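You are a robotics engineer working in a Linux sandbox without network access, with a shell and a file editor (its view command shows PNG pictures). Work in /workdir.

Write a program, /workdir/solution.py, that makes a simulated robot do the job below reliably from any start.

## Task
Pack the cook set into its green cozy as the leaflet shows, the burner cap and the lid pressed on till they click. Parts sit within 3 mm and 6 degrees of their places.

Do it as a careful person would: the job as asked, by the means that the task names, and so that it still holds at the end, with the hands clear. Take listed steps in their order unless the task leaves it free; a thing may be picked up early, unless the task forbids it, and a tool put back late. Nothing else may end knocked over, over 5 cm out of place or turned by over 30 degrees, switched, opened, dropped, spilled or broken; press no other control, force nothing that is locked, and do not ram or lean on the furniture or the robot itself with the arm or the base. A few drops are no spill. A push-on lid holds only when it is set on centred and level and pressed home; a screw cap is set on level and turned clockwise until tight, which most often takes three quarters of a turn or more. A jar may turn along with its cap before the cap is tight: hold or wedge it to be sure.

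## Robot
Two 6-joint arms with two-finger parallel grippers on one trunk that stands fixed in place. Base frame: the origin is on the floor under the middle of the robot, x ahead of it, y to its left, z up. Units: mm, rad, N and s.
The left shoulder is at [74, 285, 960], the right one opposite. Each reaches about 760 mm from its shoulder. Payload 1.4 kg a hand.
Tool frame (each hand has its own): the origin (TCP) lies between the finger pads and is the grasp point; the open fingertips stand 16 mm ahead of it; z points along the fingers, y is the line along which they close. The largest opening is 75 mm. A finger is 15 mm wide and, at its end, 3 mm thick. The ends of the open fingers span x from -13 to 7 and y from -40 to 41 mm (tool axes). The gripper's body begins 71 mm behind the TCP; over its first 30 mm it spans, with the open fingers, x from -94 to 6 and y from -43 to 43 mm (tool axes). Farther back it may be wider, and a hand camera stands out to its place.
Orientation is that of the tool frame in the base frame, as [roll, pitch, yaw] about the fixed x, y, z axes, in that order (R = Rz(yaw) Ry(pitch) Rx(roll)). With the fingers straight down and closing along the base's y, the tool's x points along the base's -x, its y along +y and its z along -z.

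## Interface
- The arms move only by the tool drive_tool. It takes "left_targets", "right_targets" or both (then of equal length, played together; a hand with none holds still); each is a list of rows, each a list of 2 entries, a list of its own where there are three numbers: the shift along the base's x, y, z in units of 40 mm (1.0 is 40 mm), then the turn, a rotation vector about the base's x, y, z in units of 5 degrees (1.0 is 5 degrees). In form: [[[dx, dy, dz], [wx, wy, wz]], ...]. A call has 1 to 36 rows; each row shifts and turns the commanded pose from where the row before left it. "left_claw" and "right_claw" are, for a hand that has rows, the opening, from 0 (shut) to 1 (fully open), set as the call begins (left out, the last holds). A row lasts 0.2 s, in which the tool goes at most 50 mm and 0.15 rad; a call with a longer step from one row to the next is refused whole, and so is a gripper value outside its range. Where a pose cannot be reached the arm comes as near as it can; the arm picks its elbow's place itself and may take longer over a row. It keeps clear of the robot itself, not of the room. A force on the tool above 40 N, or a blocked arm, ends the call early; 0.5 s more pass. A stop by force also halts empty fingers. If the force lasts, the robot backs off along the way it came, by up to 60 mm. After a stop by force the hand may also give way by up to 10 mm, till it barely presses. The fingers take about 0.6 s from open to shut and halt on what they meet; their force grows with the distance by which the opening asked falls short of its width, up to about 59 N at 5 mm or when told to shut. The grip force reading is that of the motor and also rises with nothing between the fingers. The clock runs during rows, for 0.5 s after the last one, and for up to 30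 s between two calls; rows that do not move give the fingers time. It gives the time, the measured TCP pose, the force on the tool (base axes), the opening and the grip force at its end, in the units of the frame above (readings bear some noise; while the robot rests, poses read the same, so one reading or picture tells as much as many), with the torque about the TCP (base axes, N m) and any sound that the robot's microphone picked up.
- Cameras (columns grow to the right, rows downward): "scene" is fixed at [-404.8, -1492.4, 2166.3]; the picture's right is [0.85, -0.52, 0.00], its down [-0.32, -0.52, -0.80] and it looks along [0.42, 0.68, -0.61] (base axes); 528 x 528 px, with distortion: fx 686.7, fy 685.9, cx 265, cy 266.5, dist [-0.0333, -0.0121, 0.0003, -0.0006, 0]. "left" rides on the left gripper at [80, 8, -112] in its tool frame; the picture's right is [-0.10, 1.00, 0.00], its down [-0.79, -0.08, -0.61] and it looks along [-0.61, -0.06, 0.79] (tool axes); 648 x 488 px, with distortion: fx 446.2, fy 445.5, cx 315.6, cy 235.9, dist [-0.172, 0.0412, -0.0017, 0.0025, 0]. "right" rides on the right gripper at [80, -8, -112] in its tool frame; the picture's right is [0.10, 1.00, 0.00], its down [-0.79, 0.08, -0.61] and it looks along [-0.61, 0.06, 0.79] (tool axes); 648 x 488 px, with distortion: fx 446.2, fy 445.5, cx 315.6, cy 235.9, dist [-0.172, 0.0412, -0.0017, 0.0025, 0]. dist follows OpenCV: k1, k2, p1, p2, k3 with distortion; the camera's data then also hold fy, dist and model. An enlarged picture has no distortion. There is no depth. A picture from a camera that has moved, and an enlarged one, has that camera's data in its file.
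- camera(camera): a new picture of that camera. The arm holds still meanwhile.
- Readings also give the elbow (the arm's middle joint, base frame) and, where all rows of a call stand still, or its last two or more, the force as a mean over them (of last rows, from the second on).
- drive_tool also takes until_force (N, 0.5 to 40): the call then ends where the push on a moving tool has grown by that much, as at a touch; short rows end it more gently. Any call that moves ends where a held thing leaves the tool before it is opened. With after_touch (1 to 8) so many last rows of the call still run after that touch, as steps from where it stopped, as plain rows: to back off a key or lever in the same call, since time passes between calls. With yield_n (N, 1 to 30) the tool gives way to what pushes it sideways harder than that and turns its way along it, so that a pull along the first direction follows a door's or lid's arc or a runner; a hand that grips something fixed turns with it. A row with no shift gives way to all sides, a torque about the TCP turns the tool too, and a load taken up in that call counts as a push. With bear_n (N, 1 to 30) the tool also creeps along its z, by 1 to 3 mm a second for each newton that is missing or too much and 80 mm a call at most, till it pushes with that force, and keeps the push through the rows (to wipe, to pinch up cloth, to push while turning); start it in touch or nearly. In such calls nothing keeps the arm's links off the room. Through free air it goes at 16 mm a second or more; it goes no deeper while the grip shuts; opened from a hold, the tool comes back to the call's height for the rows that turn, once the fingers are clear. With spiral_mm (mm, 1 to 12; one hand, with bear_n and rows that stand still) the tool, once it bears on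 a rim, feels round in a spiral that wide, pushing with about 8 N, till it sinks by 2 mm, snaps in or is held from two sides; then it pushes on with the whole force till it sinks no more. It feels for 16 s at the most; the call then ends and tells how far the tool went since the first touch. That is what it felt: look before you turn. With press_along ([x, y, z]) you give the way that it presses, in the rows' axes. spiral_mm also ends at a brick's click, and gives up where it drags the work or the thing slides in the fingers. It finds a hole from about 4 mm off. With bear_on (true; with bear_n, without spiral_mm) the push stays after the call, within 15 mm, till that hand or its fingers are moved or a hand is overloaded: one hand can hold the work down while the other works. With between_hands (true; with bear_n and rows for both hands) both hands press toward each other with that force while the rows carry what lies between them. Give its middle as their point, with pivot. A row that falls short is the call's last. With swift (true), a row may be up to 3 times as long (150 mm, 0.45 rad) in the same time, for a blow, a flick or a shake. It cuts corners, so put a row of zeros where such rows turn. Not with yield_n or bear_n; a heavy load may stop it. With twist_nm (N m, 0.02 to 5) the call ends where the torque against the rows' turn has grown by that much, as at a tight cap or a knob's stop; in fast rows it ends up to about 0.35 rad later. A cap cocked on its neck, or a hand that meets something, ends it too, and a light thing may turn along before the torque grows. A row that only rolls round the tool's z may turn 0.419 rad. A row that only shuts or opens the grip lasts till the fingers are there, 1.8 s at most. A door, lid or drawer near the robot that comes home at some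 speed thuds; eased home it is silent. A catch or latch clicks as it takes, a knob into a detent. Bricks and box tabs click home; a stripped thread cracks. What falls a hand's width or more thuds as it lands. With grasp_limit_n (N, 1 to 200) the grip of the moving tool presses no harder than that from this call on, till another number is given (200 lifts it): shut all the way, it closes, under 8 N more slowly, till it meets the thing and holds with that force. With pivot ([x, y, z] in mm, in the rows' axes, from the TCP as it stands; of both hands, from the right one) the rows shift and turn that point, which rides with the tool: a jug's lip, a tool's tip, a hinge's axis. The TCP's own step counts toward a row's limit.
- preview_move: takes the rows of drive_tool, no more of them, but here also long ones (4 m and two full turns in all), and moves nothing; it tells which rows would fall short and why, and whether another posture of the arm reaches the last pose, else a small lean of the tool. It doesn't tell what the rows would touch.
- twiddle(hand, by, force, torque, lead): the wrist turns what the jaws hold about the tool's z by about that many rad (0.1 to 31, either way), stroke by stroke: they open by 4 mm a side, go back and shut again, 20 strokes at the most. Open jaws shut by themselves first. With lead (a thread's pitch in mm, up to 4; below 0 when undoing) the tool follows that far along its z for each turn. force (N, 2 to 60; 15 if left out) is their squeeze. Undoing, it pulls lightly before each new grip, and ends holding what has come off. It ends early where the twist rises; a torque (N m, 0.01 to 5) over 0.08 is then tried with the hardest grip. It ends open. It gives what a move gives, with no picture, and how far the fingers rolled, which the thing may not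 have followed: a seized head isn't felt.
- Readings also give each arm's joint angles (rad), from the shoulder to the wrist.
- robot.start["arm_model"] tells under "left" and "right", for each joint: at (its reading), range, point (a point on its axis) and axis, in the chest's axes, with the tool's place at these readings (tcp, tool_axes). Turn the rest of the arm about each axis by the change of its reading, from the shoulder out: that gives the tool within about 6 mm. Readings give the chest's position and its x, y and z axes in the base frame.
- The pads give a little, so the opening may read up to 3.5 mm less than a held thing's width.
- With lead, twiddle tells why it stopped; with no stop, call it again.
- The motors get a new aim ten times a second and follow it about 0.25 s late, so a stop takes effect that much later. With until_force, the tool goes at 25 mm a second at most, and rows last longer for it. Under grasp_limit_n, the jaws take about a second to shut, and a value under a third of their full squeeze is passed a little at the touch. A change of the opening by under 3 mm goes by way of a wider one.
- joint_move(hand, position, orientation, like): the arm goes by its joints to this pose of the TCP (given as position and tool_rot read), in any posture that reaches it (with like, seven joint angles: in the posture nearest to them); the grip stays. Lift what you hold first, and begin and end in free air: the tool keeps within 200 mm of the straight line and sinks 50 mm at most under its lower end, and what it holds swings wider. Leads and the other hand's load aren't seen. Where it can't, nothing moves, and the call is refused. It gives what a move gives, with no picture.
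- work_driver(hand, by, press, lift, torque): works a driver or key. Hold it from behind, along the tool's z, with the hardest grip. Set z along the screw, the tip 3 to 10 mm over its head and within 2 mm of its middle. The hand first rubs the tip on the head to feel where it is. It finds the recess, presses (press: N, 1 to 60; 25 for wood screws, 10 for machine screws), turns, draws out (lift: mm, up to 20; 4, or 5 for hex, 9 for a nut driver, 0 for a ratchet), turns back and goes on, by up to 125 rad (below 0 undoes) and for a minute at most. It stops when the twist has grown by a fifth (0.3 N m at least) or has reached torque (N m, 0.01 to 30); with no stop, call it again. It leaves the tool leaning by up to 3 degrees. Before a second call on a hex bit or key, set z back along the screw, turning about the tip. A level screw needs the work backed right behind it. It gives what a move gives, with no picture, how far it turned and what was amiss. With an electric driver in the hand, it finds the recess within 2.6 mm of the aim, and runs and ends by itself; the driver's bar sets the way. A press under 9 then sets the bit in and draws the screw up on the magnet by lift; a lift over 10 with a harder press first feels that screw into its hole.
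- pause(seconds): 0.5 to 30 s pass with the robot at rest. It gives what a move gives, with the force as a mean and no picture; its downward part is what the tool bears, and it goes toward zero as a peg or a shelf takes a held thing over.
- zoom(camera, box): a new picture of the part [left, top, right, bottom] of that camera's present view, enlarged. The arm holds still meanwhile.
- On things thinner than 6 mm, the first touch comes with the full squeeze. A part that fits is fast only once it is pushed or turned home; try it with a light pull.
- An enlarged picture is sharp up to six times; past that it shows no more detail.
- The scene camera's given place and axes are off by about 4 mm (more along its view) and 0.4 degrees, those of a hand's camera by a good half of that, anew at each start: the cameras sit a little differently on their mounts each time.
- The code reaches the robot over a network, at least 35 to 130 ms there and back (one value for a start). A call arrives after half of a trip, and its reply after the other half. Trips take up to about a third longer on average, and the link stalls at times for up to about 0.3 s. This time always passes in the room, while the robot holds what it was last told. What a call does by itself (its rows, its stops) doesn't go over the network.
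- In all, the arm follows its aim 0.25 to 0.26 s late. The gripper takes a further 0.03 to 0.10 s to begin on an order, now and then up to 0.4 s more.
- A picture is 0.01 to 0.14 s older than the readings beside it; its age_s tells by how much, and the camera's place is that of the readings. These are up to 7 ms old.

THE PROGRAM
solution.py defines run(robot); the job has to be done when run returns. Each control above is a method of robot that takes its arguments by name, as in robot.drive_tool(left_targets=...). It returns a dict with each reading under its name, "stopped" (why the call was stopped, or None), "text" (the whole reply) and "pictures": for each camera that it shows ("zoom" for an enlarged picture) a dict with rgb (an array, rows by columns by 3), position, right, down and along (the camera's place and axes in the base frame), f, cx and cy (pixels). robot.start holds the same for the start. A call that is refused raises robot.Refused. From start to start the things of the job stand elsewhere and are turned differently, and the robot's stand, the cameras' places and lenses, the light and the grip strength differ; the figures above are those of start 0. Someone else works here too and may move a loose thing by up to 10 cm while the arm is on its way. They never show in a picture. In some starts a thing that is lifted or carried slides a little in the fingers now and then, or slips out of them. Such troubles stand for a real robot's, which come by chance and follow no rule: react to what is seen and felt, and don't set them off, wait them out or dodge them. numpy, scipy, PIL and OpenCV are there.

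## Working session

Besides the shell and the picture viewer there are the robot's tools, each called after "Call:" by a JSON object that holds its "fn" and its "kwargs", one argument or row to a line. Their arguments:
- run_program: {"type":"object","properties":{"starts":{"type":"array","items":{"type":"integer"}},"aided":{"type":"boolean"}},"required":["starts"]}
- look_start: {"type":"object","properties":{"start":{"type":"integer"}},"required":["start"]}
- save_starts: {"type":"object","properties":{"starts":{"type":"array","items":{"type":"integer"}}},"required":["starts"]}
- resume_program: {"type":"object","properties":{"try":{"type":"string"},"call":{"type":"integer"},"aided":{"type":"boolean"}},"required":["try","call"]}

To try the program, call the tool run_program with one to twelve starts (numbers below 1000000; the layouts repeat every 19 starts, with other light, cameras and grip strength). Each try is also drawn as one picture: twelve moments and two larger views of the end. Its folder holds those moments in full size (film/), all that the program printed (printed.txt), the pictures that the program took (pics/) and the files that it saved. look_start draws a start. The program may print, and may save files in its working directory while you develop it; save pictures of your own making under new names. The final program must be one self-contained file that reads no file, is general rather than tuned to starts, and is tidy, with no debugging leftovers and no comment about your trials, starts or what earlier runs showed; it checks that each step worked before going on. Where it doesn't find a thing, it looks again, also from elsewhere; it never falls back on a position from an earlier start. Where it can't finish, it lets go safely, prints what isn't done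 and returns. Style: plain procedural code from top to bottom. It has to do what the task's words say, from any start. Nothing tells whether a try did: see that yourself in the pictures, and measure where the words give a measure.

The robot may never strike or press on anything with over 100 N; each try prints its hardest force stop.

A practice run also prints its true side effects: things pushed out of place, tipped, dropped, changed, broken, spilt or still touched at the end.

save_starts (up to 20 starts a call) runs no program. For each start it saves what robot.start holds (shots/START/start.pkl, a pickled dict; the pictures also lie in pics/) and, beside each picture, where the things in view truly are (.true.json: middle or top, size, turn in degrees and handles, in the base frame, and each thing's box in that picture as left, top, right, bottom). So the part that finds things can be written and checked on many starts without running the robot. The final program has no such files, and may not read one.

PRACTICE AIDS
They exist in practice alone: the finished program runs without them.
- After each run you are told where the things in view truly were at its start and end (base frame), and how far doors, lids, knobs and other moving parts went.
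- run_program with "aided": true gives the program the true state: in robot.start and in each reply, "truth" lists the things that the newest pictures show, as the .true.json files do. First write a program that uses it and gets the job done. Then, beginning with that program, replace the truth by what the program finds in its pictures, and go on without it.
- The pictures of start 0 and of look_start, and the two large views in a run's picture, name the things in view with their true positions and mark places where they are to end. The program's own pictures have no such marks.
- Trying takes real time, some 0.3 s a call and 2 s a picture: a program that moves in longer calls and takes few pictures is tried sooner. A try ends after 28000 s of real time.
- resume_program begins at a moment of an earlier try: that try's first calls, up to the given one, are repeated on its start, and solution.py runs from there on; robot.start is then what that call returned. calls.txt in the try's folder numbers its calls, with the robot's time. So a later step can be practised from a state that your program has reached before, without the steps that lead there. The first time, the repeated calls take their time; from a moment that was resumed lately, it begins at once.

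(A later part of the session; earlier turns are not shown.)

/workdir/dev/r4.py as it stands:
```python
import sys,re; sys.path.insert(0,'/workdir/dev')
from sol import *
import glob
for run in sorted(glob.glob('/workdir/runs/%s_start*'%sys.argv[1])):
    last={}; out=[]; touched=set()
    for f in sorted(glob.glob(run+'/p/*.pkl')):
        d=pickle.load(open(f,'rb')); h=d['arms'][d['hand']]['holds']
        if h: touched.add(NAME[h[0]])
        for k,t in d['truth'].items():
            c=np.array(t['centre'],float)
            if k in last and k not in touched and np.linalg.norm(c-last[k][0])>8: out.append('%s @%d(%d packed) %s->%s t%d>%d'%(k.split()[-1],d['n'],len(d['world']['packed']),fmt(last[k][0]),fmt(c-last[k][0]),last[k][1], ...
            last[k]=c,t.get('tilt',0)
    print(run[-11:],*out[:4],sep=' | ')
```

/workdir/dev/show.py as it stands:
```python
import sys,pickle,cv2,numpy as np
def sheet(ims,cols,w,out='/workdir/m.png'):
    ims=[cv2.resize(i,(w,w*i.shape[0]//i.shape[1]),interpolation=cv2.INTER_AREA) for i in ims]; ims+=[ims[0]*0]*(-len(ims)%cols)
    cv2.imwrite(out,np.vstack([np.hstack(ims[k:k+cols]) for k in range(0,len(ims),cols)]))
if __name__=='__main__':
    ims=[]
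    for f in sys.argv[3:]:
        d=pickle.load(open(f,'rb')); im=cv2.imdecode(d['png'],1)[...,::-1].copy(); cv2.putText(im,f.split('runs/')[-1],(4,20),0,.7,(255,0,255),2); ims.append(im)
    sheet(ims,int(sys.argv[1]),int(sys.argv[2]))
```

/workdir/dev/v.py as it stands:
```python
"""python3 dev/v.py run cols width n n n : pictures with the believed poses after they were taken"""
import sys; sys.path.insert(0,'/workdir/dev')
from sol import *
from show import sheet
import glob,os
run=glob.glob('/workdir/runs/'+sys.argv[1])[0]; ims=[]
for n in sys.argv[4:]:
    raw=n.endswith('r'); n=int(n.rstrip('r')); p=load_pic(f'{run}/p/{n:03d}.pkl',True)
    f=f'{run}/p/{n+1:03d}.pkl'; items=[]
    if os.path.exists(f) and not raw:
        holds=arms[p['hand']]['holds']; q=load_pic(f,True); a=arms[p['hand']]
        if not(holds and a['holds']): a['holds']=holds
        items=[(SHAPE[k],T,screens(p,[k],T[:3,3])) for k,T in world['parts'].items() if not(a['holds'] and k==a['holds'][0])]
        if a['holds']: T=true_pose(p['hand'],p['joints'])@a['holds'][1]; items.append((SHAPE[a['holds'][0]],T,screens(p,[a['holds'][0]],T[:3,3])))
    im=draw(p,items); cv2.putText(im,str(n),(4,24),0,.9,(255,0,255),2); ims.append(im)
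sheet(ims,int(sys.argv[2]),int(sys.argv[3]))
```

Call:
{"fn": "run_program", "kwargs": {
  "starts": [22,23,24,25,28,30,32,35,36,37,38,41],
  "aided": true
}}

```text
start 22: the program ran to its end; ended at 873 s after 432 calls; force stops 0; side effects: none; picture: runs/027_start22/film.png
truly, at the start (base frame, mm): wide camp pot middle [377.0, 255.0, 782.0], turned -107.0 degrees; orange caddy middle [434.0, -150.0, 775.0], turned -90.0 degrees; brass spirit burner middle [550.0, -135.0, 768.0], turned 95.0 degrees; small fuel flask middle [451.0, -279.0, 774.0], turned 93.0 degrees; blue fuel measure middle [301.0, -73.0, 761.0], turned -30.0 degrees; yellow match case middle [660.0, -230.0, 751.0], turned -97.0 degrees; black burner cap middle [377.0, 45.0, 756.0], turned -178.0 degrees; wide camp pot lid middle [628.0, 385.0, 758.0], turned 94.0 degrees; cook set board middle [479.0, 30.0, 744.0], turned -90.0 degrees; green pot cozy middle [504.0, 30.0, 767.0], turned -90.0 degrees; teal pack towel middle [515.0, -712.0, 761.0]
truly, at the end (base frame, mm): wide camp pot middle [508.0, 31.0, 787.0], turned -79.0 degrees; orange caddy middle [509.0, 31.0, 783.0], turned -89.0 degrees; brass spirit burner middle [509.0, 68.0, 780.0], turned 164.0 degrees; blue fuel measure middle [506.0, -12.0, 782.0], turned -6.0 degrees; yellow match case middle [468.0, 21.0, 787.0], turned -160.0 degrees; black burner cap middle [509.0, 68.0, 798.0], turned 128.0 degrees; wide camp pot lid middle [508.0, 31.0, 827.0], turned 59.0 degrees
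The cook set is packed.

start 23: the program ran to its end; ended at 748 s after 351 calls; force stops 0; side effects: none; picture: runs/027_start23/film.png
truly, at the start (base frame, mm): wide camp pot middle [333.0, 342.0, 782.0], turned -99.0 degrees; orange caddy middle [330.0, -61.0, 775.0], turned 78.0 degrees; brass spirit burner middle [460.0, 14.0, 768.0], turned -177.0 degrees; small fuel flask middle [537.0, -89.0, 774.0], turned 68.0 degrees; blue fuel measure middle [488.0, -217.0, 770.0], turned -147.0 degrees; yellow match case middle [559.0, 90.0, 774.0], turned 101.0 degrees; black burner cap middle [295.0, 80.0, 756.0], turned 134.0 degrees; wide camp pot lid middle [528.0, 448.0, 761.0], turned 74.0 degrees; green pot cozy middle [454.0, 130.0, 767.0], turned -90.0 degrees; cook set board middle [429.0, 130.0, 744.0], turned -90.0 degrees; cook set leaflet middle [700.0, 120.0, 873.0], turned -93.0 degrees
truly, at the end (base frame, mm): wide camp pot middle [457.0, 129.0, 787.0], turned 167.0 degrees; orange caddy middle [456.0, 128.0, 783.0], turned -90.0 degrees; brass spirit burner middle [456.0, 164.0, 780.0], turned -177.0 degrees; yellow match case middle [414.0, 118.0, 787.0], turned 155.0 degrees; wide camp pot lid middle [457.0, 129.0, 827.0], turned 49.0 degrees; cook set board middle [429.0, 130.0, 744.0], turned -90.0 degrees; green pot cozy middle [456.0, 129.0, 767.0], turned -90.0 degrees; teal pack towel middle [465.0, -612.0, 761.0]
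The cook set is packed.

start 24: the program ran to its end; ended at 871 s after 437 calls; force stops 0; side effects: none; picture: runs/027_start24/film.png
truly, at the start (base frame, mm): wide camp pot middle [368.0, 202.0, 782.0], turned -78.0 degrees; orange caddy middle [354.0, -340.0, 775.0], turned 90.0 degrees; brass spirit burner middle [645.0, -228.0, 764.0], turned 172.0 degrees; small fuel flask middle [588.0, -312.0, 774.0], turned -39.0 degrees; blue fuel measure middle [299.0, -276.0, 753.0], turned -79.0 degrees; yellow match case middle [370.0, -17.0, 774.0], turned 92.0 degrees; black burner cap middle [507.0, -313.0, 756.0], turned -168.0 degrees; wide camp pot lid middle [602.0, 352.0, 761.0], turned -58.0 degrees; cook set board middle [479.0, 30.0, 744.0], turned -90.0 degrees; green pot cozy middle [504.0, 30.0, 767.0], turned -90.0 degrees
truly, at the end (base frame, mm): wide camp pot middle [509.0, 28.0, 787.0], turned -33.0 degrees; orange caddy middle [511.0, 29.0, 783.0], turned -90.0 degrees; brass spirit burner middle [510.0, 64.0, 780.0], turned -138.0 degrees; yellow match case middle [469.0, 19.0, 787.0], turned 162.0 degrees; black burner cap middle [510.0, 64.0, 798.0], turned -84.0 degrees; wide camp pot lid middle [509.0, 28.0, 827.0], turned -141.0 degrees; cook set board middle [479.0, 30.0, 744.0], turned -90.0 degrees
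The cook set is packed.

start 25: the program ran to its end; ended at 643 s after 332 calls; force stops 0; side effects: none; picture: runs/027_start25/film.png
truly, at the start (base frame, mm): wide camp pot middle [374.0, 205.0, 782.0], turned -90.0 degrees; orange caddy middle [383.0, -173.0, 775.0], turned -26.0 degrees; brass spirit burner middle [551.0, -223.0, 768.0], turned 168.0 degrees; small fuel flask middle [258.0, -171.0, 765.0], turned 44.0 degrees; blue fuel measure middle [363.0, -310.0, 770.0], turned -148.0 degrees; yellow match case middle [465.0, -313.0, 774.0], turned 41.0 degrees; black burner cap middle [569.0, -394.0, 747.0], turned 72.0 degrees; wide camp pot lid middle [494.0, 387.0, 761.0], turned 11.0 degrees; cook set board middle [429.0, 30.0, 744.0], turned -90.0 degrees; green pot cozy middle [454.0, 30.0, 767.0], turned -90.0 degrees
truly, at the end (base frame, mm): wide camp pot middle [457.0, 30.0, 787.0], turned -64.0 degrees; orange caddy middle [458.0, 29.0, 783.0], turned -91.0 degrees; brass spirit burner middle [458.0, 65.0, 780.0], turned -135.0 degrees; yellow match case middle [416.0, 20.0, 787.0], turned 62.0 degrees; wide camp pot lid middle [457.0, 30.0, 827.0], turned -25.0 degrees; cook set board middle [429.0, 30.0, 744.0], turned -90.0 degrees; green pot cozy middle [456.0, 29.0, 767.0], turned -90.0 degrees
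The cook set is packed.

start 28: the program ran to its end; ended at 763 s after 371 calls; force stops 0; side effects: none; picture: runs/027_start28/film.png
truly, at the start (base frame, mm): wide camp pot middle [374.0, 105.0, 782.0], turned -90.0 degrees; orange caddy middle [407.0, -251.0, 775.0], turned -19.0 degrees; brass spirit burner middle [516.0, -469.0, 764.0], turned -78.0 degrees; small fuel flask middle [368.0, -373.0, 774.0], turned -90.0 degrees; blue fuel measure middle [324.0, -445.0, 770.0], turned -173.0 degrees; yellow match case middle [548.0, -328.0, 774.0], turned 174.0 degrees; black burner cap middle [262.0, -290.0, 752.0], turned 98.0 degrees; wide camp pot lid middle [473.0, 291.0, 761.0], turned 75.0 degrees; cook set board middle [429.0, -70.0, 744.0], turned -90.0 degrees; green pot cozy middle [454.0, -70.0, 767.0], turned -90.0 degrees
truly, at the end (base frame, mm): wide camp pot middle [458.0, -71.0, 787.0], turned -35.0 degrees; orange caddy middle [460.0, -70.0, 783.0], turned -91.0 degrees; brass spirit burner middle [461.0, -35.0, 780.0], turned 36.0 degrees; yellow match case middle [418.0, -79.0, 787.0], turned -171.0 degrees; black burner cap middle [461.0, -35.0, 798.0], turned 77.0 degrees; wide camp pot lid middle [458.0, -71.0, 827.0], turned -6.0 degrees; cook set board middle [429.0, -70.0, 744.0], turned -90.0 degrees; green pot cozy middle [457.0, -70.0, 767.0], turned -91.0 degrees
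The cook set is packed.

start 30: the program ran to its end; ended at 844 s after 400 calls; force stops 0; side effects: none; picture: runs/027_start30/film.png
truly, at the start (base frame, mm): wide camp pot middle [331.0, 192.0, 782.0], turned 176.0 degrees; orange caddy middle [384.0, -200.0, 775.0], turned -90.0 degrees; brass spirit burner middle [522.0, 121.0, 768.0], turned -179.0 degrees; small fuel flask middle [485.0, -457.0, 756.0], turned 175.0 degrees; blue fuel measure middle [536.0, -207.0, 770.0], turned 103.0 degrees; yellow match case middle [435.0, -428.0, 751.0], turned -170.0 degrees; black burner cap middle [569.0, -346.0, 756.0], turned -115.0 degrees; wide camp pot lid middle [577.0, 294.0, 761.0], turned -10.0 degrees; green pot cozy middle [454.0, -20.0, 767.0], turned -90.0 degrees; cook set board middle [429.0, -20.0, 744.0], turned -90.0 degrees; cook set leaflet middle [699.0, -59.0, 873.0], turned -88.0 degrees
truly, at the end (base frame, mm): wide camp pot middle [460.0, -22.0, 787.0], turned 105.0 degrees; orange caddy middle [461.0, -21.0, 783.0], turned -89.0 degrees; brass spirit burner middle [460.0, 15.0, 780.0], turned -124.0 degrees; yellow match case middle [420.0, -32.0, 787.0], turned 162.0 degrees; black burner cap middle [460.0, 15.0, 798.0], turned -30.0 degrees; wide camp pot lid middle [460.0, -22.0, 827.0], turned -48.0 degrees; cook set board middle [429.0, -20.0, 744.0], turned -90.0 degrees; green pot cozy middle [459.0, -21.0, 767.0], turned -90.0 degrees
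The cook set is packed.

start 32: the program ran to its end; ended at 695 s after 344 calls; force stops 0; side effects: none; picture: runs/027_start32/film.png
truly, at the start (base frame, mm): wide camp pot middle [374.0, 205.0, 782.0], turned -90.0 degrees; orange caddy middle [384.0, -150.0, 775.0], turned -90.0 degrees; brass spirit burner middle [441.0, -365.0, 764.0], turned -163.0 degrees; small fuel flask middle [509.0, -279.0, 774.0], turned -147.0 degrees; blue fuel measure middle [308.0, -26.0, 770.0], turned -13.0 degrees; yellow match case middle [266.0, -83.0, 765.0], turned -178.0 degrees; black burner cap middle [494.0, -148.0, 756.0], turned 47.0 degrees; wide camp pot lid middle [493.0, 401.0, 761.0], turned 135.0 degrees; cook set board middle [429.0, 30.0, 744.0], turned -90.0 degrees; green pot cozy middle [454.0, 30.0, 767.0], turned -90.0 degrees
truly, at the end (base frame, mm): wide camp pot middle [458.0, 32.0, 787.0], turned -162.0 degrees; orange caddy middle [460.0, 32.0, 783.0], turned -91.0 degrees; brass spirit burner middle [460.0, 67.0, 780.0], turned -13.0 degrees; wide camp pot lid middle [458.0, 32.0, 827.0], turned 97.0 degrees; cook set board middle [429.0, 30.0, 744.0], turned -90.0 degrees; green pot cozy middle [458.0, 31.0, 767.0], turned -89.0 degrees
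The cook set is packed.

start 35: the program ran to its end; ended at 655 s after 340 calls; force stops 0; side effects: none; picture: runs/027_start35/film.png
truly, at the start (base frame, mm): wide camp pot middle [424.0, 105.0, 782.0], turned -90.0 degrees; orange caddy middle [501.0, -472.0, 773.0], turned -89.0 degrees; brass spirit burner middle [460.0, -232.0, 768.0], turned -64.0 degrees; small fuel flask middle [331.0, -411.0, 774.0], turned -156.0 degrees; blue fuel measure middle [299.0, -153.0, 761.0], turned 20.0 degrees; yellow match case middle [394.0, -298.0, 774.0], turned 81.0 degrees; black burner cap middle [545.0, -319.0, 756.0], turned 87.0 degrees; wide camp pot lid middle [497.0, 277.0, 761.0], turned -81.0 degrees; cook set board middle [479.0, -70.0, 744.0], turned -90.0 degrees; green pot cozy middle [504.0, -70.0, 767.0], turned -90.0 degrees
truly, at the end (base frame, mm): wide camp pot middle [508.0, -72.0, 787.0], turned -131.0 degrees; orange caddy middle [509.0, -71.0, 783.0], turned -89.0 degrees; brass spirit burner middle [509.0, -35.0, 780.0], turned -50.0 degrees; yellow match case middle [468.0, -81.0, 787.0], turned 46.0 degrees; black burner cap middle [509.0, -35.0, 798.0], turned -177.0 degrees; wide camp pot lid middle [508.0, -72.0, 827.0], turned -118.0 degrees; cook set board middle [479.0, -70.0, 744.0], turned -90.0 degrees; green pot cozy middle [507.0, -72.0, 767.0], turned -89.0 degrees
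The cook set is packed.

start 36: the program ran to its end; ended at 658 s after 337 calls; force stops 0; side effects: none; picture: runs/027_start36/film.png
truly, at the start (base frame, mm): wide camp pot middle [361.0, 293.0, 782.0], turned -2.0 degrees; orange caddy middle [334.0, -34.0, 775.0], turned 85.0 degrees; brass spirit burner middle [516.0, -176.0, 768.0], turned -12.0 degrees; small fuel flask middle [327.0, 91.0, 774.0], turned -40.0 degrees; blue fuel measure middle [340.0, -153.0, 770.0], turned -173.0 degrees; yellow match case middle [434.0, -295.0, 765.0], turned 64.0 degrees; black burner cap middle [276.0, -167.0, 755.0], turned -69.0 degrees; wide camp pot lid middle [437.0, 493.0, 761.0], turned -10.0 degrees; green pot cozy middle [454.0, 130.0, 767.0], turned -90.0 degrees; cook set board middle [429.0, 130.0, 744.0], turned -90.0 degrees; cook set leaflet middle [735.0, 117.0, 873.0], turned -94.0 degrees
truly, at the end (base frame, mm): wide camp pot middle [456.0, 129.0, 787.0], turned 38.0 degrees; orange caddy middle [457.0, 129.0, 783.0], turned -90.0 degrees; yellow match case middle [415.0, 118.0, 787.0], turned 123.0 degrees; wide camp pot lid middle [456.0, 129.0, 827.0], turned -34.0 degrees; cook set board middle [429.0, 130.0, 744.0], turned -90.0 degrees; green pot cozy middle [455.0, 128.0, 767.0], turned -90.0 degrees; teal pack towel middle [465.0, -612.0, 761.0]
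The cook set is packed.

start 37: the program ran to its end; ended at 1200 s after 581 calls; force stops 0; side effects: none; picture: runs/027_start37/film.png
truly, at the start (base frame, mm): wide camp pot middle [404.0, 336.0, 782.0], turned -133.0 degrees; orange caddy middle [645.0, -206.0, 775.0], turned 21.0 degrees; brass spirit burner middle [587.0, 276.0, 768.0], turned 178.0 degrees; small fuel flask middle [500.0, -241.0, 774.0], turned 2.0 degrees; blue fuel measure middle [389.0, 12.0, 770.0], turned 24.0 degrees; yellow match case middle [342.0, -183.0, 751.0], turned 84.0 degrees; black burner cap middle [441.0, -267.0, 752.0], turned -98.0 degrees; wide camp pot lid middle [687.0, 462.0, 759.0], turned -164.0 degrees; cook set board middle [529.0, 130.0, 744.0], turned -90.0 degrees; green pot cozy middle [554.0, 130.0, 767.0], turned -90.0 degrees
truly, at the end (base frame, mm): wide camp pot middle [559.0, 130.0, 787.0], turned -113.0 degrees; orange caddy middle [560.0, 130.0, 783.0], turned -89.0 degrees; small fuel flask middle [598.0, 112.0, 787.0], turned 71.0 degrees; blue fuel measure middle [557.0, 85.0, 782.0], turned 41.0 degrees; yellow match case middle [518.0, 119.0, 787.0], turned 174.0 degrees; black burner cap middle [560.0, 165.0, 798.0], turned 71.0 degrees; wide camp pot lid middle [559.0, 130.0, 827.0], turned 153.0 degrees; cook set board middle [529.0, 130.0, 744.0], turned -90.0 degrees; green pot cozy middle [560.0, 130.0, 767.0], turned -90.0 degrees
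The cook set is packed.

start 38: the program ran to its end; ended at 899 s after 430 calls; force stops 0; side effects: none; picture: runs/027_start38/film.png
truly, at the start (base frame, mm): wide camp pot middle [474.0, 205.0, 782.0], turned -90.0 degrees; orange caddy middle [411.0, -207.0, 775.0], turned 88.0 degrees; brass spirit burner middle [531.0, -277.0, 768.0], turned -41.0 degrees; small fuel flask middle [414.0, 47.0, 774.0], turned 64.0 degrees; blue fuel measure middle [453.0, -325.0, 770.0], turned 58.0 degrees; yellow match case middle [354.0, -107.0, 751.0], turned -90.0 degrees; black burner cap middle [747.0, -238.0, 747.0], turned 26.0 degrees; wide camp pot lid middle [565.0, 413.0, 761.0], turned -24.0 degrees; cook set board middle [529.0, 30.0, 744.0], turned -90.0 degrees; green pot cozy middle [554.0, 30.0, 767.0], turned -90.0 degrees
truly, at the end (base frame, mm): wide camp pot middle [557.0, 29.0, 787.0], turned -109.0 degrees; orange caddy middle [559.0, 29.0, 783.0], turned -90.0 degrees; brass spirit burner middle [559.0, 64.0, 780.0], turned 7.0 degrees; yellow match case middle [517.0, 19.0, 787.0], turned -50.0 degrees; black burner cap middle [559.0, 64.0, 798.0], turned 81.0 degrees; wide camp pot lid middle [557.0, 29.0, 827.0], turned -53.0 degrees
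The cook set is packed.

start 41: the program ran to its end; ended at 857 s after 426 calls; force stops 0; side effects: none; picture: runs/027_start41/film.png
truly, at the start (base frame, mm): wide camp pot middle [377.0, 255.0, 782.0], turned -107.0 degrees; orange caddy middle [434.0, -150.0, 775.0], turned -90.0 degrees; brass spirit burner middle [550.0, -135.0, 768.0], turned 95.0 degrees; small fuel flask middle [451.0, -279.0, 774.0], turned 93.0 degrees; blue fuel measure middle [301.0, -73.0, 761.0], turned -30.0 degrees; yellow match case middle [660.0, -230.0, 751.0], turned -97.0 degrees; black burner cap middle [377.0, 45.0, 756.0], turned -178.0 degrees; wide camp pot lid middle [628.0, 385.0, 758.0], turned 94.0 degrees; cook set board middle [479.0, 30.0, 744.0], turned -90.0 degrees; green pot cozy middle [504.0, 30.0, 767.0], turned -90.0 degrees; teal pack towel middle [515.0, -712.0, 761.0]
truly, at the end (base frame, mm): wide camp pot middle [509.0, 31.0, 787.0], turned -80.0 degrees; orange caddy middle [510.0, 31.0, 783.0], turned -90.0 degrees; brass spirit burner middle [510.0, 67.0, 780.0], turned 156.0 degrees; blue fuel measure middle [506.0, -13.0, 782.0], turned -12.0 degrees; yellow match case middle [468.0, 21.0, 787.0], turned 96.0 degrees; black burner cap middle [510.0, 67.0, 798.0], turned 128.0 degrees; wide camp pot lid middle [509.0, 31.0, 827.0], turned 62.0 degrees
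The cook set is packed.
```

```bash
cd /workdir; cp -r src dev/src_027; cat > dev/odd.sh <<'E'
#!/bin/bash
# odd.sh run : events out of the ordinary
for d in /workdir/runs/$1_start*; do echo "== $(basename $d) plans $(grep -c PLAN $d/log.txt)"; awk '/LOST|route|FETCH|entered False|moved\?/ || (/REPLY/ && !/snap/) || (/seated\?/ && ($0 ~ / 0\.[0-5][0-9] miss/)) || (/confirm/ && $0 ~ / 0\.[0-4][0-9] /)' $d/log.txt | cut -c1-140; grep PLAN $d/log.txt | awk '{k=$3; if (k==p && s=="True") print "   again:", $0; p=k; s=($0 ~ /True/)?"True":"False"}' | cut -c1-110; done
E
chmod +x dev/odd.sh; dev/odd.sh 027; OMP_NUM_THREADS=1 python3 dev/r4.py 027; python3 dev/s1.py 027
```

```text
== 027_start22 plans 11
  153 moved? match case 0.75 [-100.4 68.8 8.7] tilt 90.0/90
  164 confirm match case right 25 0.00 no truth 
== 027_start23 plans 9
   38 route right room -27 [382.4 -431.7 1184.0] [293.2 -339.5 943.7] [290.0 -350.0 1000.0]
   60 route right room -11 [366.6 -416.0 1229.0] [290.0 -350.0 1000.0] [396.6 109.9 891.9]
  158 moved? match case 0.51 [25.8 -29.7 -10.8] tilt 0.3/0
  363 moved? measure 0.55 [7.7 -19.6 -9.8] tilt 90.0/0
== 027_start24 plans 11
  484 moved? lid 0.69 [13.1 -136.7 -7.0] tilt 2.6/0
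  740 REPLY left stopped in row 1 (left hand): the held thing left the tool; the commanded pose is now the measured one {'stopped in row 1 (
  747 LOST lid 0.10
  813   entered False TRUE [9.0 -7.0 6.4] t3
   again:   753 PLAN lid left True g0 lean 35 cost 0.7 (pick 0.6 put 0.1)
== 027_start25 plans 8
  216 moved? lid 0.56 [-9.3 -280.9 1.9] tilt 1.2/0
  228 confirm lid left 39 0.40 [-22.5 -431.0 -0.5] tilt 19.1/0 
  235 confirm lid left 40 0.09 [110.6 -509.5 80.3] tilt 11.0/0 
== 027_start28 plans 9
  148 confirm cap left 22 0.00 no truth 
  166 moved? burner 0.52 [-4.4 30.9 1.9] tilt 73.7/15
  282 moved? match case 0.54 [17.9 -0.9 -18.7] tilt 71.6/0
  433 moved? flask 0.50 [30.1 6.3 -10.9] tilt 90.1/0
  441 confirm flask right 72 0.49 [-0.3 0.7 -1.7] tilt 0.9/0 
   again:   206 PLAN pot left True g0 lean 25 cost 0.4 (pick 0.2 put 0.2)
== 027_start30 plans 11
== 027_start32 plans 8
  357 moved? flask 0.48 [71.6 -39.4 -25.4] tilt 89.5/0
  363 confirm flask right 60 0.00 no truth 
== 027_start35 plans 8
  398 moved? flask 0.60 [-13.2 -21.2 -18.8] tilt 90.1/0
== 027_start36 plans 8
   36 route right room -1 [382.3 -432.0 1184.0] [293.1 -339.8 943.4] [290.0 -350.0 1000.0]
  342 moved? flask 0.55 [2.8 29.2 -1.4] tilt 179.9/0
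== 027_start37 plans 17
   37 route right room -21 [382.1 -430.2 1184.0] [292.9 -337.9 943.2] [290.0 -350.0 1000.0]
   56 route right room -7 [366.6 -416.0 1229.0] [290.0 -350.0 1000.0] [436.9 109.7 919.5]
  282 moved? lid 0.67 [-40.7 -275.1 1.0] tilt 0.8/6
  294 confirm lid left 45 0.00 no truth 
  524 LOST cap 0.00
   again:   535 PLAN cap left True g1 lean 40 cost 4.5 (pick 2.4 put 2.1)
   again:   990 PLAN lid left True g0 lean 50 cost 5.8 (pick 2.7 put 3.1)
   again:  1040 PLAN lid left True g0 lean 50 cost 7.7 (pick 4.6 put 3.1)
   again:  1108 PLAN lid left True g0 lean 50 cost 9.7 (pick 6.7 put 3.1)
== 027_start38 plans 12
  286 moved? lid 0.61 [34.7 -291.0 -1.8] tilt 4.4/8
  307 confirm lid left 48 0.00 no truth 
  679 moved? flask 0.61 [-1.8 45.5 -8.7] tilt 90.0/0
   again:   335 PLAN caddy right True g0 lean 35 cost 0.7 (pick 0.4 put 0.3)
== 027_start41 plans 11
027_start22
027_start23
027_start24 | cap @23(0 packed) [507.0 -313.0 756.0]->[17.0 93.0 0.0] t0>0
027_start25
027_start28 | pot @30(1 packed) [374.0 105.0 782.0]->[-27.0 64.0 0.0] t0>0
027_start30
027_start32
027_start35
027_start36
027_start37 | cap @69(4 packed) [441.0 -267.0 752.0]->[-44.0 -49.0 -5.0] t14>0
027_start38
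027_start41
-15 1 hi len 3482 blind 0 err hi 1.5 lo 1.5 max 1.5 fail 0
-5 1 hi len 3501 blind 0 err hi 1.4 lo 0.4 max 0.4 fail 0
0 1 hi len 3459 blind 0 err hi 0.6 lo 1.6 max 1.6 fail 0
5 2 hi len 3641 blind 0 err hi 0.3 lo 0.3 max 0.4 fail 0
10 4 hi len 3512 blind 0 err hi 0.8 lo 0.8 max 1.7 fail 0
15 4 hi len 3562 blind 0 err hi 1.0 lo 0.4 max 0.7 fail 0
20 7 hi len 3151 blind 0 err hi 0.8 lo 1.0 max 1.9 fail 0
25 8 hi len 2522 blind 0 err hi 0.6 lo 0.4 max 0.8 fail 0
30 6 hi len 1326 blind 0 err hi 0.8 lo 0.6 max 0.9 fail 0
35 12 hi len 1007 blind 0 err hi 0.9 lo 0.7 max 1.8 fail 0
40 9 hi len 878 blind 4 err hi 0.9 lo 0.9 max 1.6 fail 0
45 2 hi len 720 blind 2 err hi 0.6 lo 1.1 max 1.2 fail 0
50 3 hi len 478 blind 3 err hi 0.3 lo 1.0 max 1.4 fail 0
50 027_start30 flask right put 3.4 hi 324 lo 0 err 0.6 1.1 True 115
50 027_start37 flask right put 3.8 hi 478 lo 0 err 0.2 1.4 True 136
50 027_start38 cap right put 6.0 hi 1171 lo 0 err 0.2 0.6 True 79
```

```bash
cd /workdir && awk '$1>=495 && $1<=540' runs/027_start37/log.txt | grep -v "settle" | cut -c1-140; echo ...; awk '$1>=925 && $1<=1200' runs/027_start37/log.txt | grep -v "settle" | cut -c1-140
```

```text
  499   approach 80 0.86 5.46 0.60 moved [3.4 -2.2 4.1] [-0.4 0.1 -0.0]
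  505   approach 81 0.78 4.72 0.48 moved [8.0 -13.9 -6.8] [-4.7 -1.7 0.1]
  509     lag [2.7 -1.6 5.8]
  513     lag [4.8 -2.6 5.2]
  516     lag [5.1 -2.2 4.5]
  523   grip width 0.00 off [12.8 -0.8 -0.7]
  524 LOST cap 0.00
  531 confirm cap left 82 0.75 [-1.3 -12.0 0.5] tilt 0.6/0 
  535 confirm cap left 83 0.74 [-0.4 -10.5 0.3] tilt 0.4/0 
  535 PLAN cap left True g1 lean 40 cost 4.5 (pick 2.4 put 2.1)
...
  925    packed 151 0.82 1405.08 [0.3 0.7 0.0]
  930   held 152 0.51 0.51 moved [-0.2 -0.6 1.2] [0.2 0.1 -0.2]
  930    packed 152 0.81 1277.18 [-0.2 -1.2 0.1]
  930   steer 152 0.00 h 21.13 miss [-3.0 3.5 -3.6] 1.02 TRUE [-3.0 3.0 17.4] t1
  934   held 153 0.44 0.44 moved [0.9 2.2 -3.7] [-0.6 -0.3 0.7]
  939   held 154 0.55 0.55 moved [0.0 0.2 -0.5] [-0.0 -0.1 0.1]
  939   heading 0.00 0.09
  942   past [-25.0 43.3 10.0] -28.54
  946    packed 156 0.83 1431.26 [0.3 1.3 -0.0]
  950   held 157 0.54 0.54 moved [-0.2 -0.2 0.6] [0.1 -0.0 -0.1]
  950    packed 157 0.80 1271.14 [-0.4 -1.3 -0.0]
  950   steer 157 0.00 h 21.07 miss [-3.7 4.0 -3.7] 0.81 TRUE [-4.0 4.0 17.4] t0
  955   held 158 0.43 0.43 moved [0.8 2.1 -3.5] [-0.6 -0.4 0.8]
  960   held 159 0.55 0.55 moved [0.4 0.5 -1.0] [-0.1 0.1 0.2]
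  967   held 160 0.56 0.56 moved [-0.4 -0.6 1.0] [0.3 0.2 -0.4]
  990 confirm lid left 161 0.60 [10.9 -17.8 -4.2] tilt 5.3/6 
  990 PLAN lid left True g0 lean 50 cost 5.8 (pick 2.7 put 3.1)
  995    packed 163 0.82 4721.95 [-1.1 -0.6 -0.2]
  995 inspect left 163 TRUE pot-cozy [1.0 1.0] est [0.0 0.0]
  999   approach 164 0.78 7.46 0.70 moved [1.5 2.4 -1.1] [-0.2 0.4 0.0]
 1005   approach 165 0.57 11.93 0.38 moved [1.2 -2.6 0.7] [0.4 -0.9 -0.0]
 1008     lag [-0.1 0.9 -0.3]
 1010   grip width 20.70 off [0.6 -1.6 -0.1]
 1012   held 166 0.54 0.54 moved [-0.5 0.1 0.0] [-0.1 1.4 0.1]
 1012   heading 0.00 inf
 1015   held 167 0.51 0.51 moved [0.1 0.0 -0.0] [0.0 0.0 -0.0]
 1040 confirm lid left 168 0.61 [10.5 -15.1 -4.3] tilt 5.2/5 
 1040 PLAN lid left True g0 lean 50 cost 7.7 (pick 4.6 put 3.1)
 1043   approach 170 0.77 7.30 0.77 moved [1.6 0.6 -1.3] [-0.1 0.5 -0.0]
 1049   approach 171 0.60 11.81 0.33 moved [0.9 -2.0 0.1] [-0.0 -0.3 0.0]
 1053     lag [-0.6 -0.1 0.0]
 1054   grip width 20.40 off [-0.8 -0.3 0.3]
 1056   held 172 0.56 0.56 moved [-0.3 0.0 -0.3] [-0.1 0.6 0.1]
 1056   heading 0.00 0.09
 1062   past [-25.0 43.3 10.0] -28.74
 1066    packed 174 0.82 1479.39 [0.3 0.6 0.4]
 1070   held 175 0.52 0.52 moved [0.1 0.1 0.2] [-0.1 0.1 0.2]
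 1070    packed 175 0.79 1259.57 [-0.2 -0.1 -0.1]
 1070   steer 175 0.00 h 21.48 miss [-4.4 2.9 -3.4] 0.67 TRUE [-5.0 2.0 18.4] t0
 1074   held 176 0.45 0.45 moved [0.9 2.2 -3.7] [-0.6 -0.3 0.7]
 1079   held 177 0.45 0.45 moved [0.5 1.1 -2.1] [-0.3 -0.2 0.3]
 1086   held 178 0.56 0.56 moved [-0.0 -0.1 -0.3] [0.2 -0.1 -0.2]
 1108 confirm lid left 179 0.62 [11.4 -17.9 -3.6] tilt 5.0/5 
 1108 PLAN lid left True g0 lean 50 cost 9.7 (pick 6.7 put 3.1)
 1113    packed 181 0.82 4721.85 [-0.9 -0.7 0.0]
 1113 inspect left 181 TRUE pot-cozy [1.0 1.0] est [0.0 0.0]
 1117   approach 182 0.75 7.50 0.75 moved [1.4 2.7 -1.1] [-0.1 0.5 0.0]
 1123   approach 183 0.62 12.00 0.41 moved [0.8 -1.7 0.3] [0.0 -0.2 0.0]
 1126     lag [-0.3 0.0 0.6]
 1128   grip width 20.40 off [0.2 -0.0 0.7]
 1129   held 184 0.55 0.55 moved [-0.4 0.0 0.1] [0.1 0.6 -0.1]
 1129   heading 0.00 0.08
 1136   past [0.0 50.0 10.0] -28.67
 1139    packed 186 0.83 1537.56 [0.3 1.0 -0.4]
 1144   held 187 0.53 0.53 moved [-0.0 -0.0 0.3] [0.0 -0.0 -0.0]
 1144    packed 187 0.79 1136.44 [0.4 -0.6 0.2]
 1144   steer 187 0.00 h 20.76 miss [-4.5 3.5 -4.6] 0.97 TRUE [-5.0 3.0 16.4] t1
 1149   held 188 0.52 0.52 moved [0.0 0.1 -0.0] [0.0 0.0 -0.0]
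 1149    packed 188 0.81 1277.11 [-0.4 -1.1 0.1]
 1149   steer 188 0.00 h 20.76 miss [-2.4 2.1 -1.8] 0.49 TRUE [-3.0 2.0 18.4] t0
 1154    packed 189 0.77 1086.72 [0.2 0.9 0.0]
 1154   steer 189 0.00 h 13 miss [-1.4 -0.0 -0.3] 0.21 TRUE [-2.0 0.0 12.4] t0
 1157    packed 190 0.77 1069.49 [-0.2 0.3 -0.1]
 1157   steer 190 0.00 h 13 miss [-1.0 0.1 -0.9] 0.20 TRUE [-1.0 0.0 11.4] t0
 1162     lag [0.5 0.1 3.1]
 1168     lag [1.2 1.1 2.2]
 1171   entered True TRUE [1.0 0.0 2.4] t0
 1175   press 6 [0.2 -0.4 0.9] [-0.3 -0.2 0.1]
 1179   press 11 [0.2 0.7 -0.7] [-0.4 -0.1 -0.1]
 1184 REPLY left stopped in row 17 (left hand): the arm was blocked; the commanded pose is now the measured one {'heard': 'snap', 'stopped i
 1195    packed 191 0.79 2048.66 [2.2 -0.6 0.8]
 1195 inspect left 191 TRUE pot-cozy [-1.0 0.0] est [0.0 0.0]
 1195 seated? lid 192 0.81 miss [0.8 -0.2 0.6] 0.48 yaw -60.2 TRUE [0.0 0.0 1.4] t0
```

```bash
cd /workdir && awk '$1>=720 && $1<=870' runs/027_start24/log.txt | grep -v "settle" | cut -c1-140; echo ...; awk '$1>=305 && $1<=345' runs/027_start38/log.txt | grep -v "settle" | cut -c1-140
```

```text
  723    packed 124 0.83 4678.86 [0.4 -1.9 0.8]
  723 inspect left 124 TRUE pot-cozy [1.0 0.0] est [0.0 0.0]
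  727   approach 125 0.79 6.87 0.70 moved [-1.8 2.8 0.6] [0.4 -0.1 0.0]
  730   approach 126 0.76 9.20 0.68 moved [-0.5 -2.0 0.4] [0.0 -0.1 -0.0]
  734     lag [0.1 1.1 1.0]
  736   grip width 20.20 off [1.0 -0.1 0.9]
  737   held 127 0.56 0.56 moved [-0.4 0.1 0.0] [0.1 0.2 -0.0]
  737   heading 0.00 0.08
  740 REPLY left stopped in row 1 (left hand): the held thing left the tool; the commanded pose is now the measured one {'stopped in row 1 (
  747 LOST lid 0.10
  753 confirm lid left 128 0.78 [-7.3 11.1 -4.9] tilt 0.7/0 
  753 PLAN lid left True g0 lean 35 cost 0.7 (pick 0.6 put 0.1)
  758    packed 130 0.83 4689.33 [-0.4 -0.1 0.3]
  758 inspect left 130 TRUE pot-cozy [1.0 0.0] est [0.0 0.0]
  763   approach 131 0.79 7.43 0.79 moved [-1.6 -0.4 0.8] [0.3 0.2 -0.0]
  766   approach 132 0.73 9.76 0.64 moved [0.0 -1.8 0.7] [0.0 -0.1 -0.0]
  770     lag [0.4 -0.2 1.4]
  771   grip width 20.60 off [1.0 0.4 1.1]
  773   held 133 0.65 0.65 moved [0.9 -0.0 -0.0] [0.1 -0.1 -0.0]
  773   heading 0.00 0.08
  778   past [0.0 90.0 10.0] -26.37
  782    packed 135 0.74 1094.62 [1.1 -2.9 -5.8]
  788   held 136 0.60 0.60 moved [0.2 0.2 -0.1] [0.0 0.1 -0.0]
  788    packed 136 0.61 520.17 [1.8 0.6 0.1]
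  788   steer 136 0.00 h 15.29 miss [-4.1 -0.2 -1.9] 0.68 TRUE [0.0 -4.0 7.4] t1
  791   held 137 0.60 0.60 moved [0.0 -0.0 -0.0] [-0.0 -0.0 0.0]
  791    packed 137 0.61 531.84 [0.2 0.0 0.0]
  791   steer 137 0.00 h 15.29 miss [-1.9 1.3 -0.7] 0.36 TRUE [2.0 -3.0 8.4] t1
  794    packed 138 0.59 575.24 [-0.4 0.3 0.0]
  794   steer 138 0.00 h 13 miss [0.9 0.2 -0.6] 0.16 TRUE [4.0 -4.0 7.4] t0
  799     lag [6.0 -0.8 11.6]
  804     lag [5.2 -3.1 10.4]
  809     lag [6.3 -2.4 9.7]
  813   entered False TRUE [9.0 -7.0 6.4] t3
  818   held 139 0.55 0.55 moved [-0.5 -0.0 0.0] [-0.0 -0.3 0.0]
  818   heading 0.00 0.08
  821   past [-77.9 -45.0 10.0] -26.19
  826    packed 141 0.84 904.68 [0.4 2.2 6.5]
  831   held 142 0.60 0.60 moved [0.3 -0.0 0.1] [0.0 -0.3 -0.0]
  831    packed 142 0.78 425.02 [-0.4 2.0 -0.1]
  831   steer 142 0.00 h 27.55 miss [-2.6 -1.3 -2.8] 0.37 TRUE [-2.0 -1.0 25.4] t1
  834    packed 143 0.81 571.48 [-1.0 -0.8 -0.1]
  834   steer 143 0.00 h 13 miss [1.4 2.0 0.7] 0.14 TRUE [1.0 2.0 14.4] t0
  837    packed 144 0.80 552.68 [0.2 0.1 0.0]
  837   steer 144 0.00 h 13 miss [-0.4 0.8 -1.4] 0.22 TRUE [0.0 0.0 11.4] t0
  842     lag [-0.2 -0.6 1.8]
  842   entered True TRUE [1.0 0.0 2.4] t0
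  846   press 6 [-0.5 -0.4 -0.4] [0.1 0.1 -0.2]
  850   press 11 [-0.9 0.5 -2.1] [0.1 0.2 -0.1]
  853 REPLY left None {'heard': 'snap'}
  853   press 16 [-3.0 0.7 -5.4] [0.5 0.6 -0.1]
  865    packed 145 0.76 2101.02 [-0.4 -0.5 0.0]
  865 inspect left 145 TRUE pot-cozy [0.0 0.0] est [0.0 0.0]
  865 seated? lid 146 0.80 miss [0.4 -1.1 -0.1] 0.29 yaw -129.9 TRUE [0.0 0.0 1.4] t0
...
  307 confirm lid left 48 0.00 no truth 
  307 PLAN caddy right True g0 lean 35 cost 0.7 (pick 0.4 put 0.3)
  317    packed 49 0.86 2596.34 [-2.1 -0.5 0.1]
  317 inspect right 49 TRUE pot-cozy [-1.0 1.0] est [0.0 0.0]
  322   approach 50 0.29 22.26 0.13 moved [-1.4 2.5 3.2] [0.3 2.3 0.9]
  329 confirm caddy right 51 0.83 [-6.7 -4.2 -1.1] tilt 0.4/0 yaw 179.6/-180 
  335 confirm caddy right 52 0.84 [-6.7 -2.2 -0.6] tilt 0.3/0 yaw 179.8/-180 
  335 PLAN caddy right True g0 lean 35 cost 0.7 (pick 0.4 put 0.3)
  343   approach 54 0.86 19.86 0.86 moved [-0.8 1.3 0.2] [-0.1 0.1 -0.1]
```

```bash
cd /workdir && OMP_NUM_THREADS=1 python3 dev/v.py 027_start37 3 640 80 81 81r 175 176 176r && cp m.png m1.png && OMP_NUM_THREADS=1 python3 dev/v.py 027_start24 3 640 135 135r 141 && cp m.png m2.png; awk '$1>=225 && $1<=325' runs/027_start38/log.txt | grep -v "settle" | cut -c1-140;  awk '$1>=480 && $1<=500' runs/027_start37/log.txt | cut -c1-140
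```

```text
  233 confirm caddy right 38 0.83 [-6.5 -2.1 -0.1] tilt 0.4/0 yaw 87.3/88 
  242 PLAN caddy right False g0 lean 20 cost 5.8 (pick 0.1 put 0.0)
  248   approach 41 0.84 28.93 0.84 moved [-0.5 0.9 -0.0] [0.1 0.3 -0.2]
  252   approach 42 0.81 29.49 0.81 moved [-0.2 -0.1 -0.2] [-0.1 -0.1 -0.1]
  255     lag [-0.4 -0.2 -1.2]
  257   grip width 12.80 off [-0.2 0.6 -1.2]
  259   held 43 0.81 0.81 moved [-1.4 -0.2 0.6] [0.2 -0.2 0.1]
  259   heading 0.00 0.07
  264   held 44 0.82 0.82 moved [0.1 0.1 -0.1] [-0.0 0.0 0.0]
  286 confirm caddy right 45 0.84 [-7.4 -2.7 -0.9] tilt 0.3/0 yaw 179.8/-180 
  286 moved? lid 0.61 [34.7 -291.0 -1.8] tilt 4.4/8
  300 confirm lid left 47 0.67 [-21.8 -378.3 1.7] tilt 0.2/8 
  307 confirm lid left 48 0.00 no truth 
  307 PLAN caddy right True g0 lean 35 cost 0.7 (pick 0.4 put 0.3)
  317    packed 49 0.86 2596.34 [-2.1 -0.5 0.1]
  317 inspect right 49 TRUE pot-cozy [-1.0 1.0] est [0.0 0.0]
  322   approach 50 0.29 22.26 0.13 moved [-1.4 2.5 3.2] [0.3 2.3 0.9]
  488 confirm cap right 78 0.89 [-4.9 -10.1 -2.8] tilt 0.3/0 
  488 PLAN cap left True g1 lean 40 cost 4.5 (pick 2.4 put 2.1)
  499   approach 80 0.86 5.46 0.60 moved [3.4 -2.2 4.1] [-0.4 0.1 -0.0]
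```

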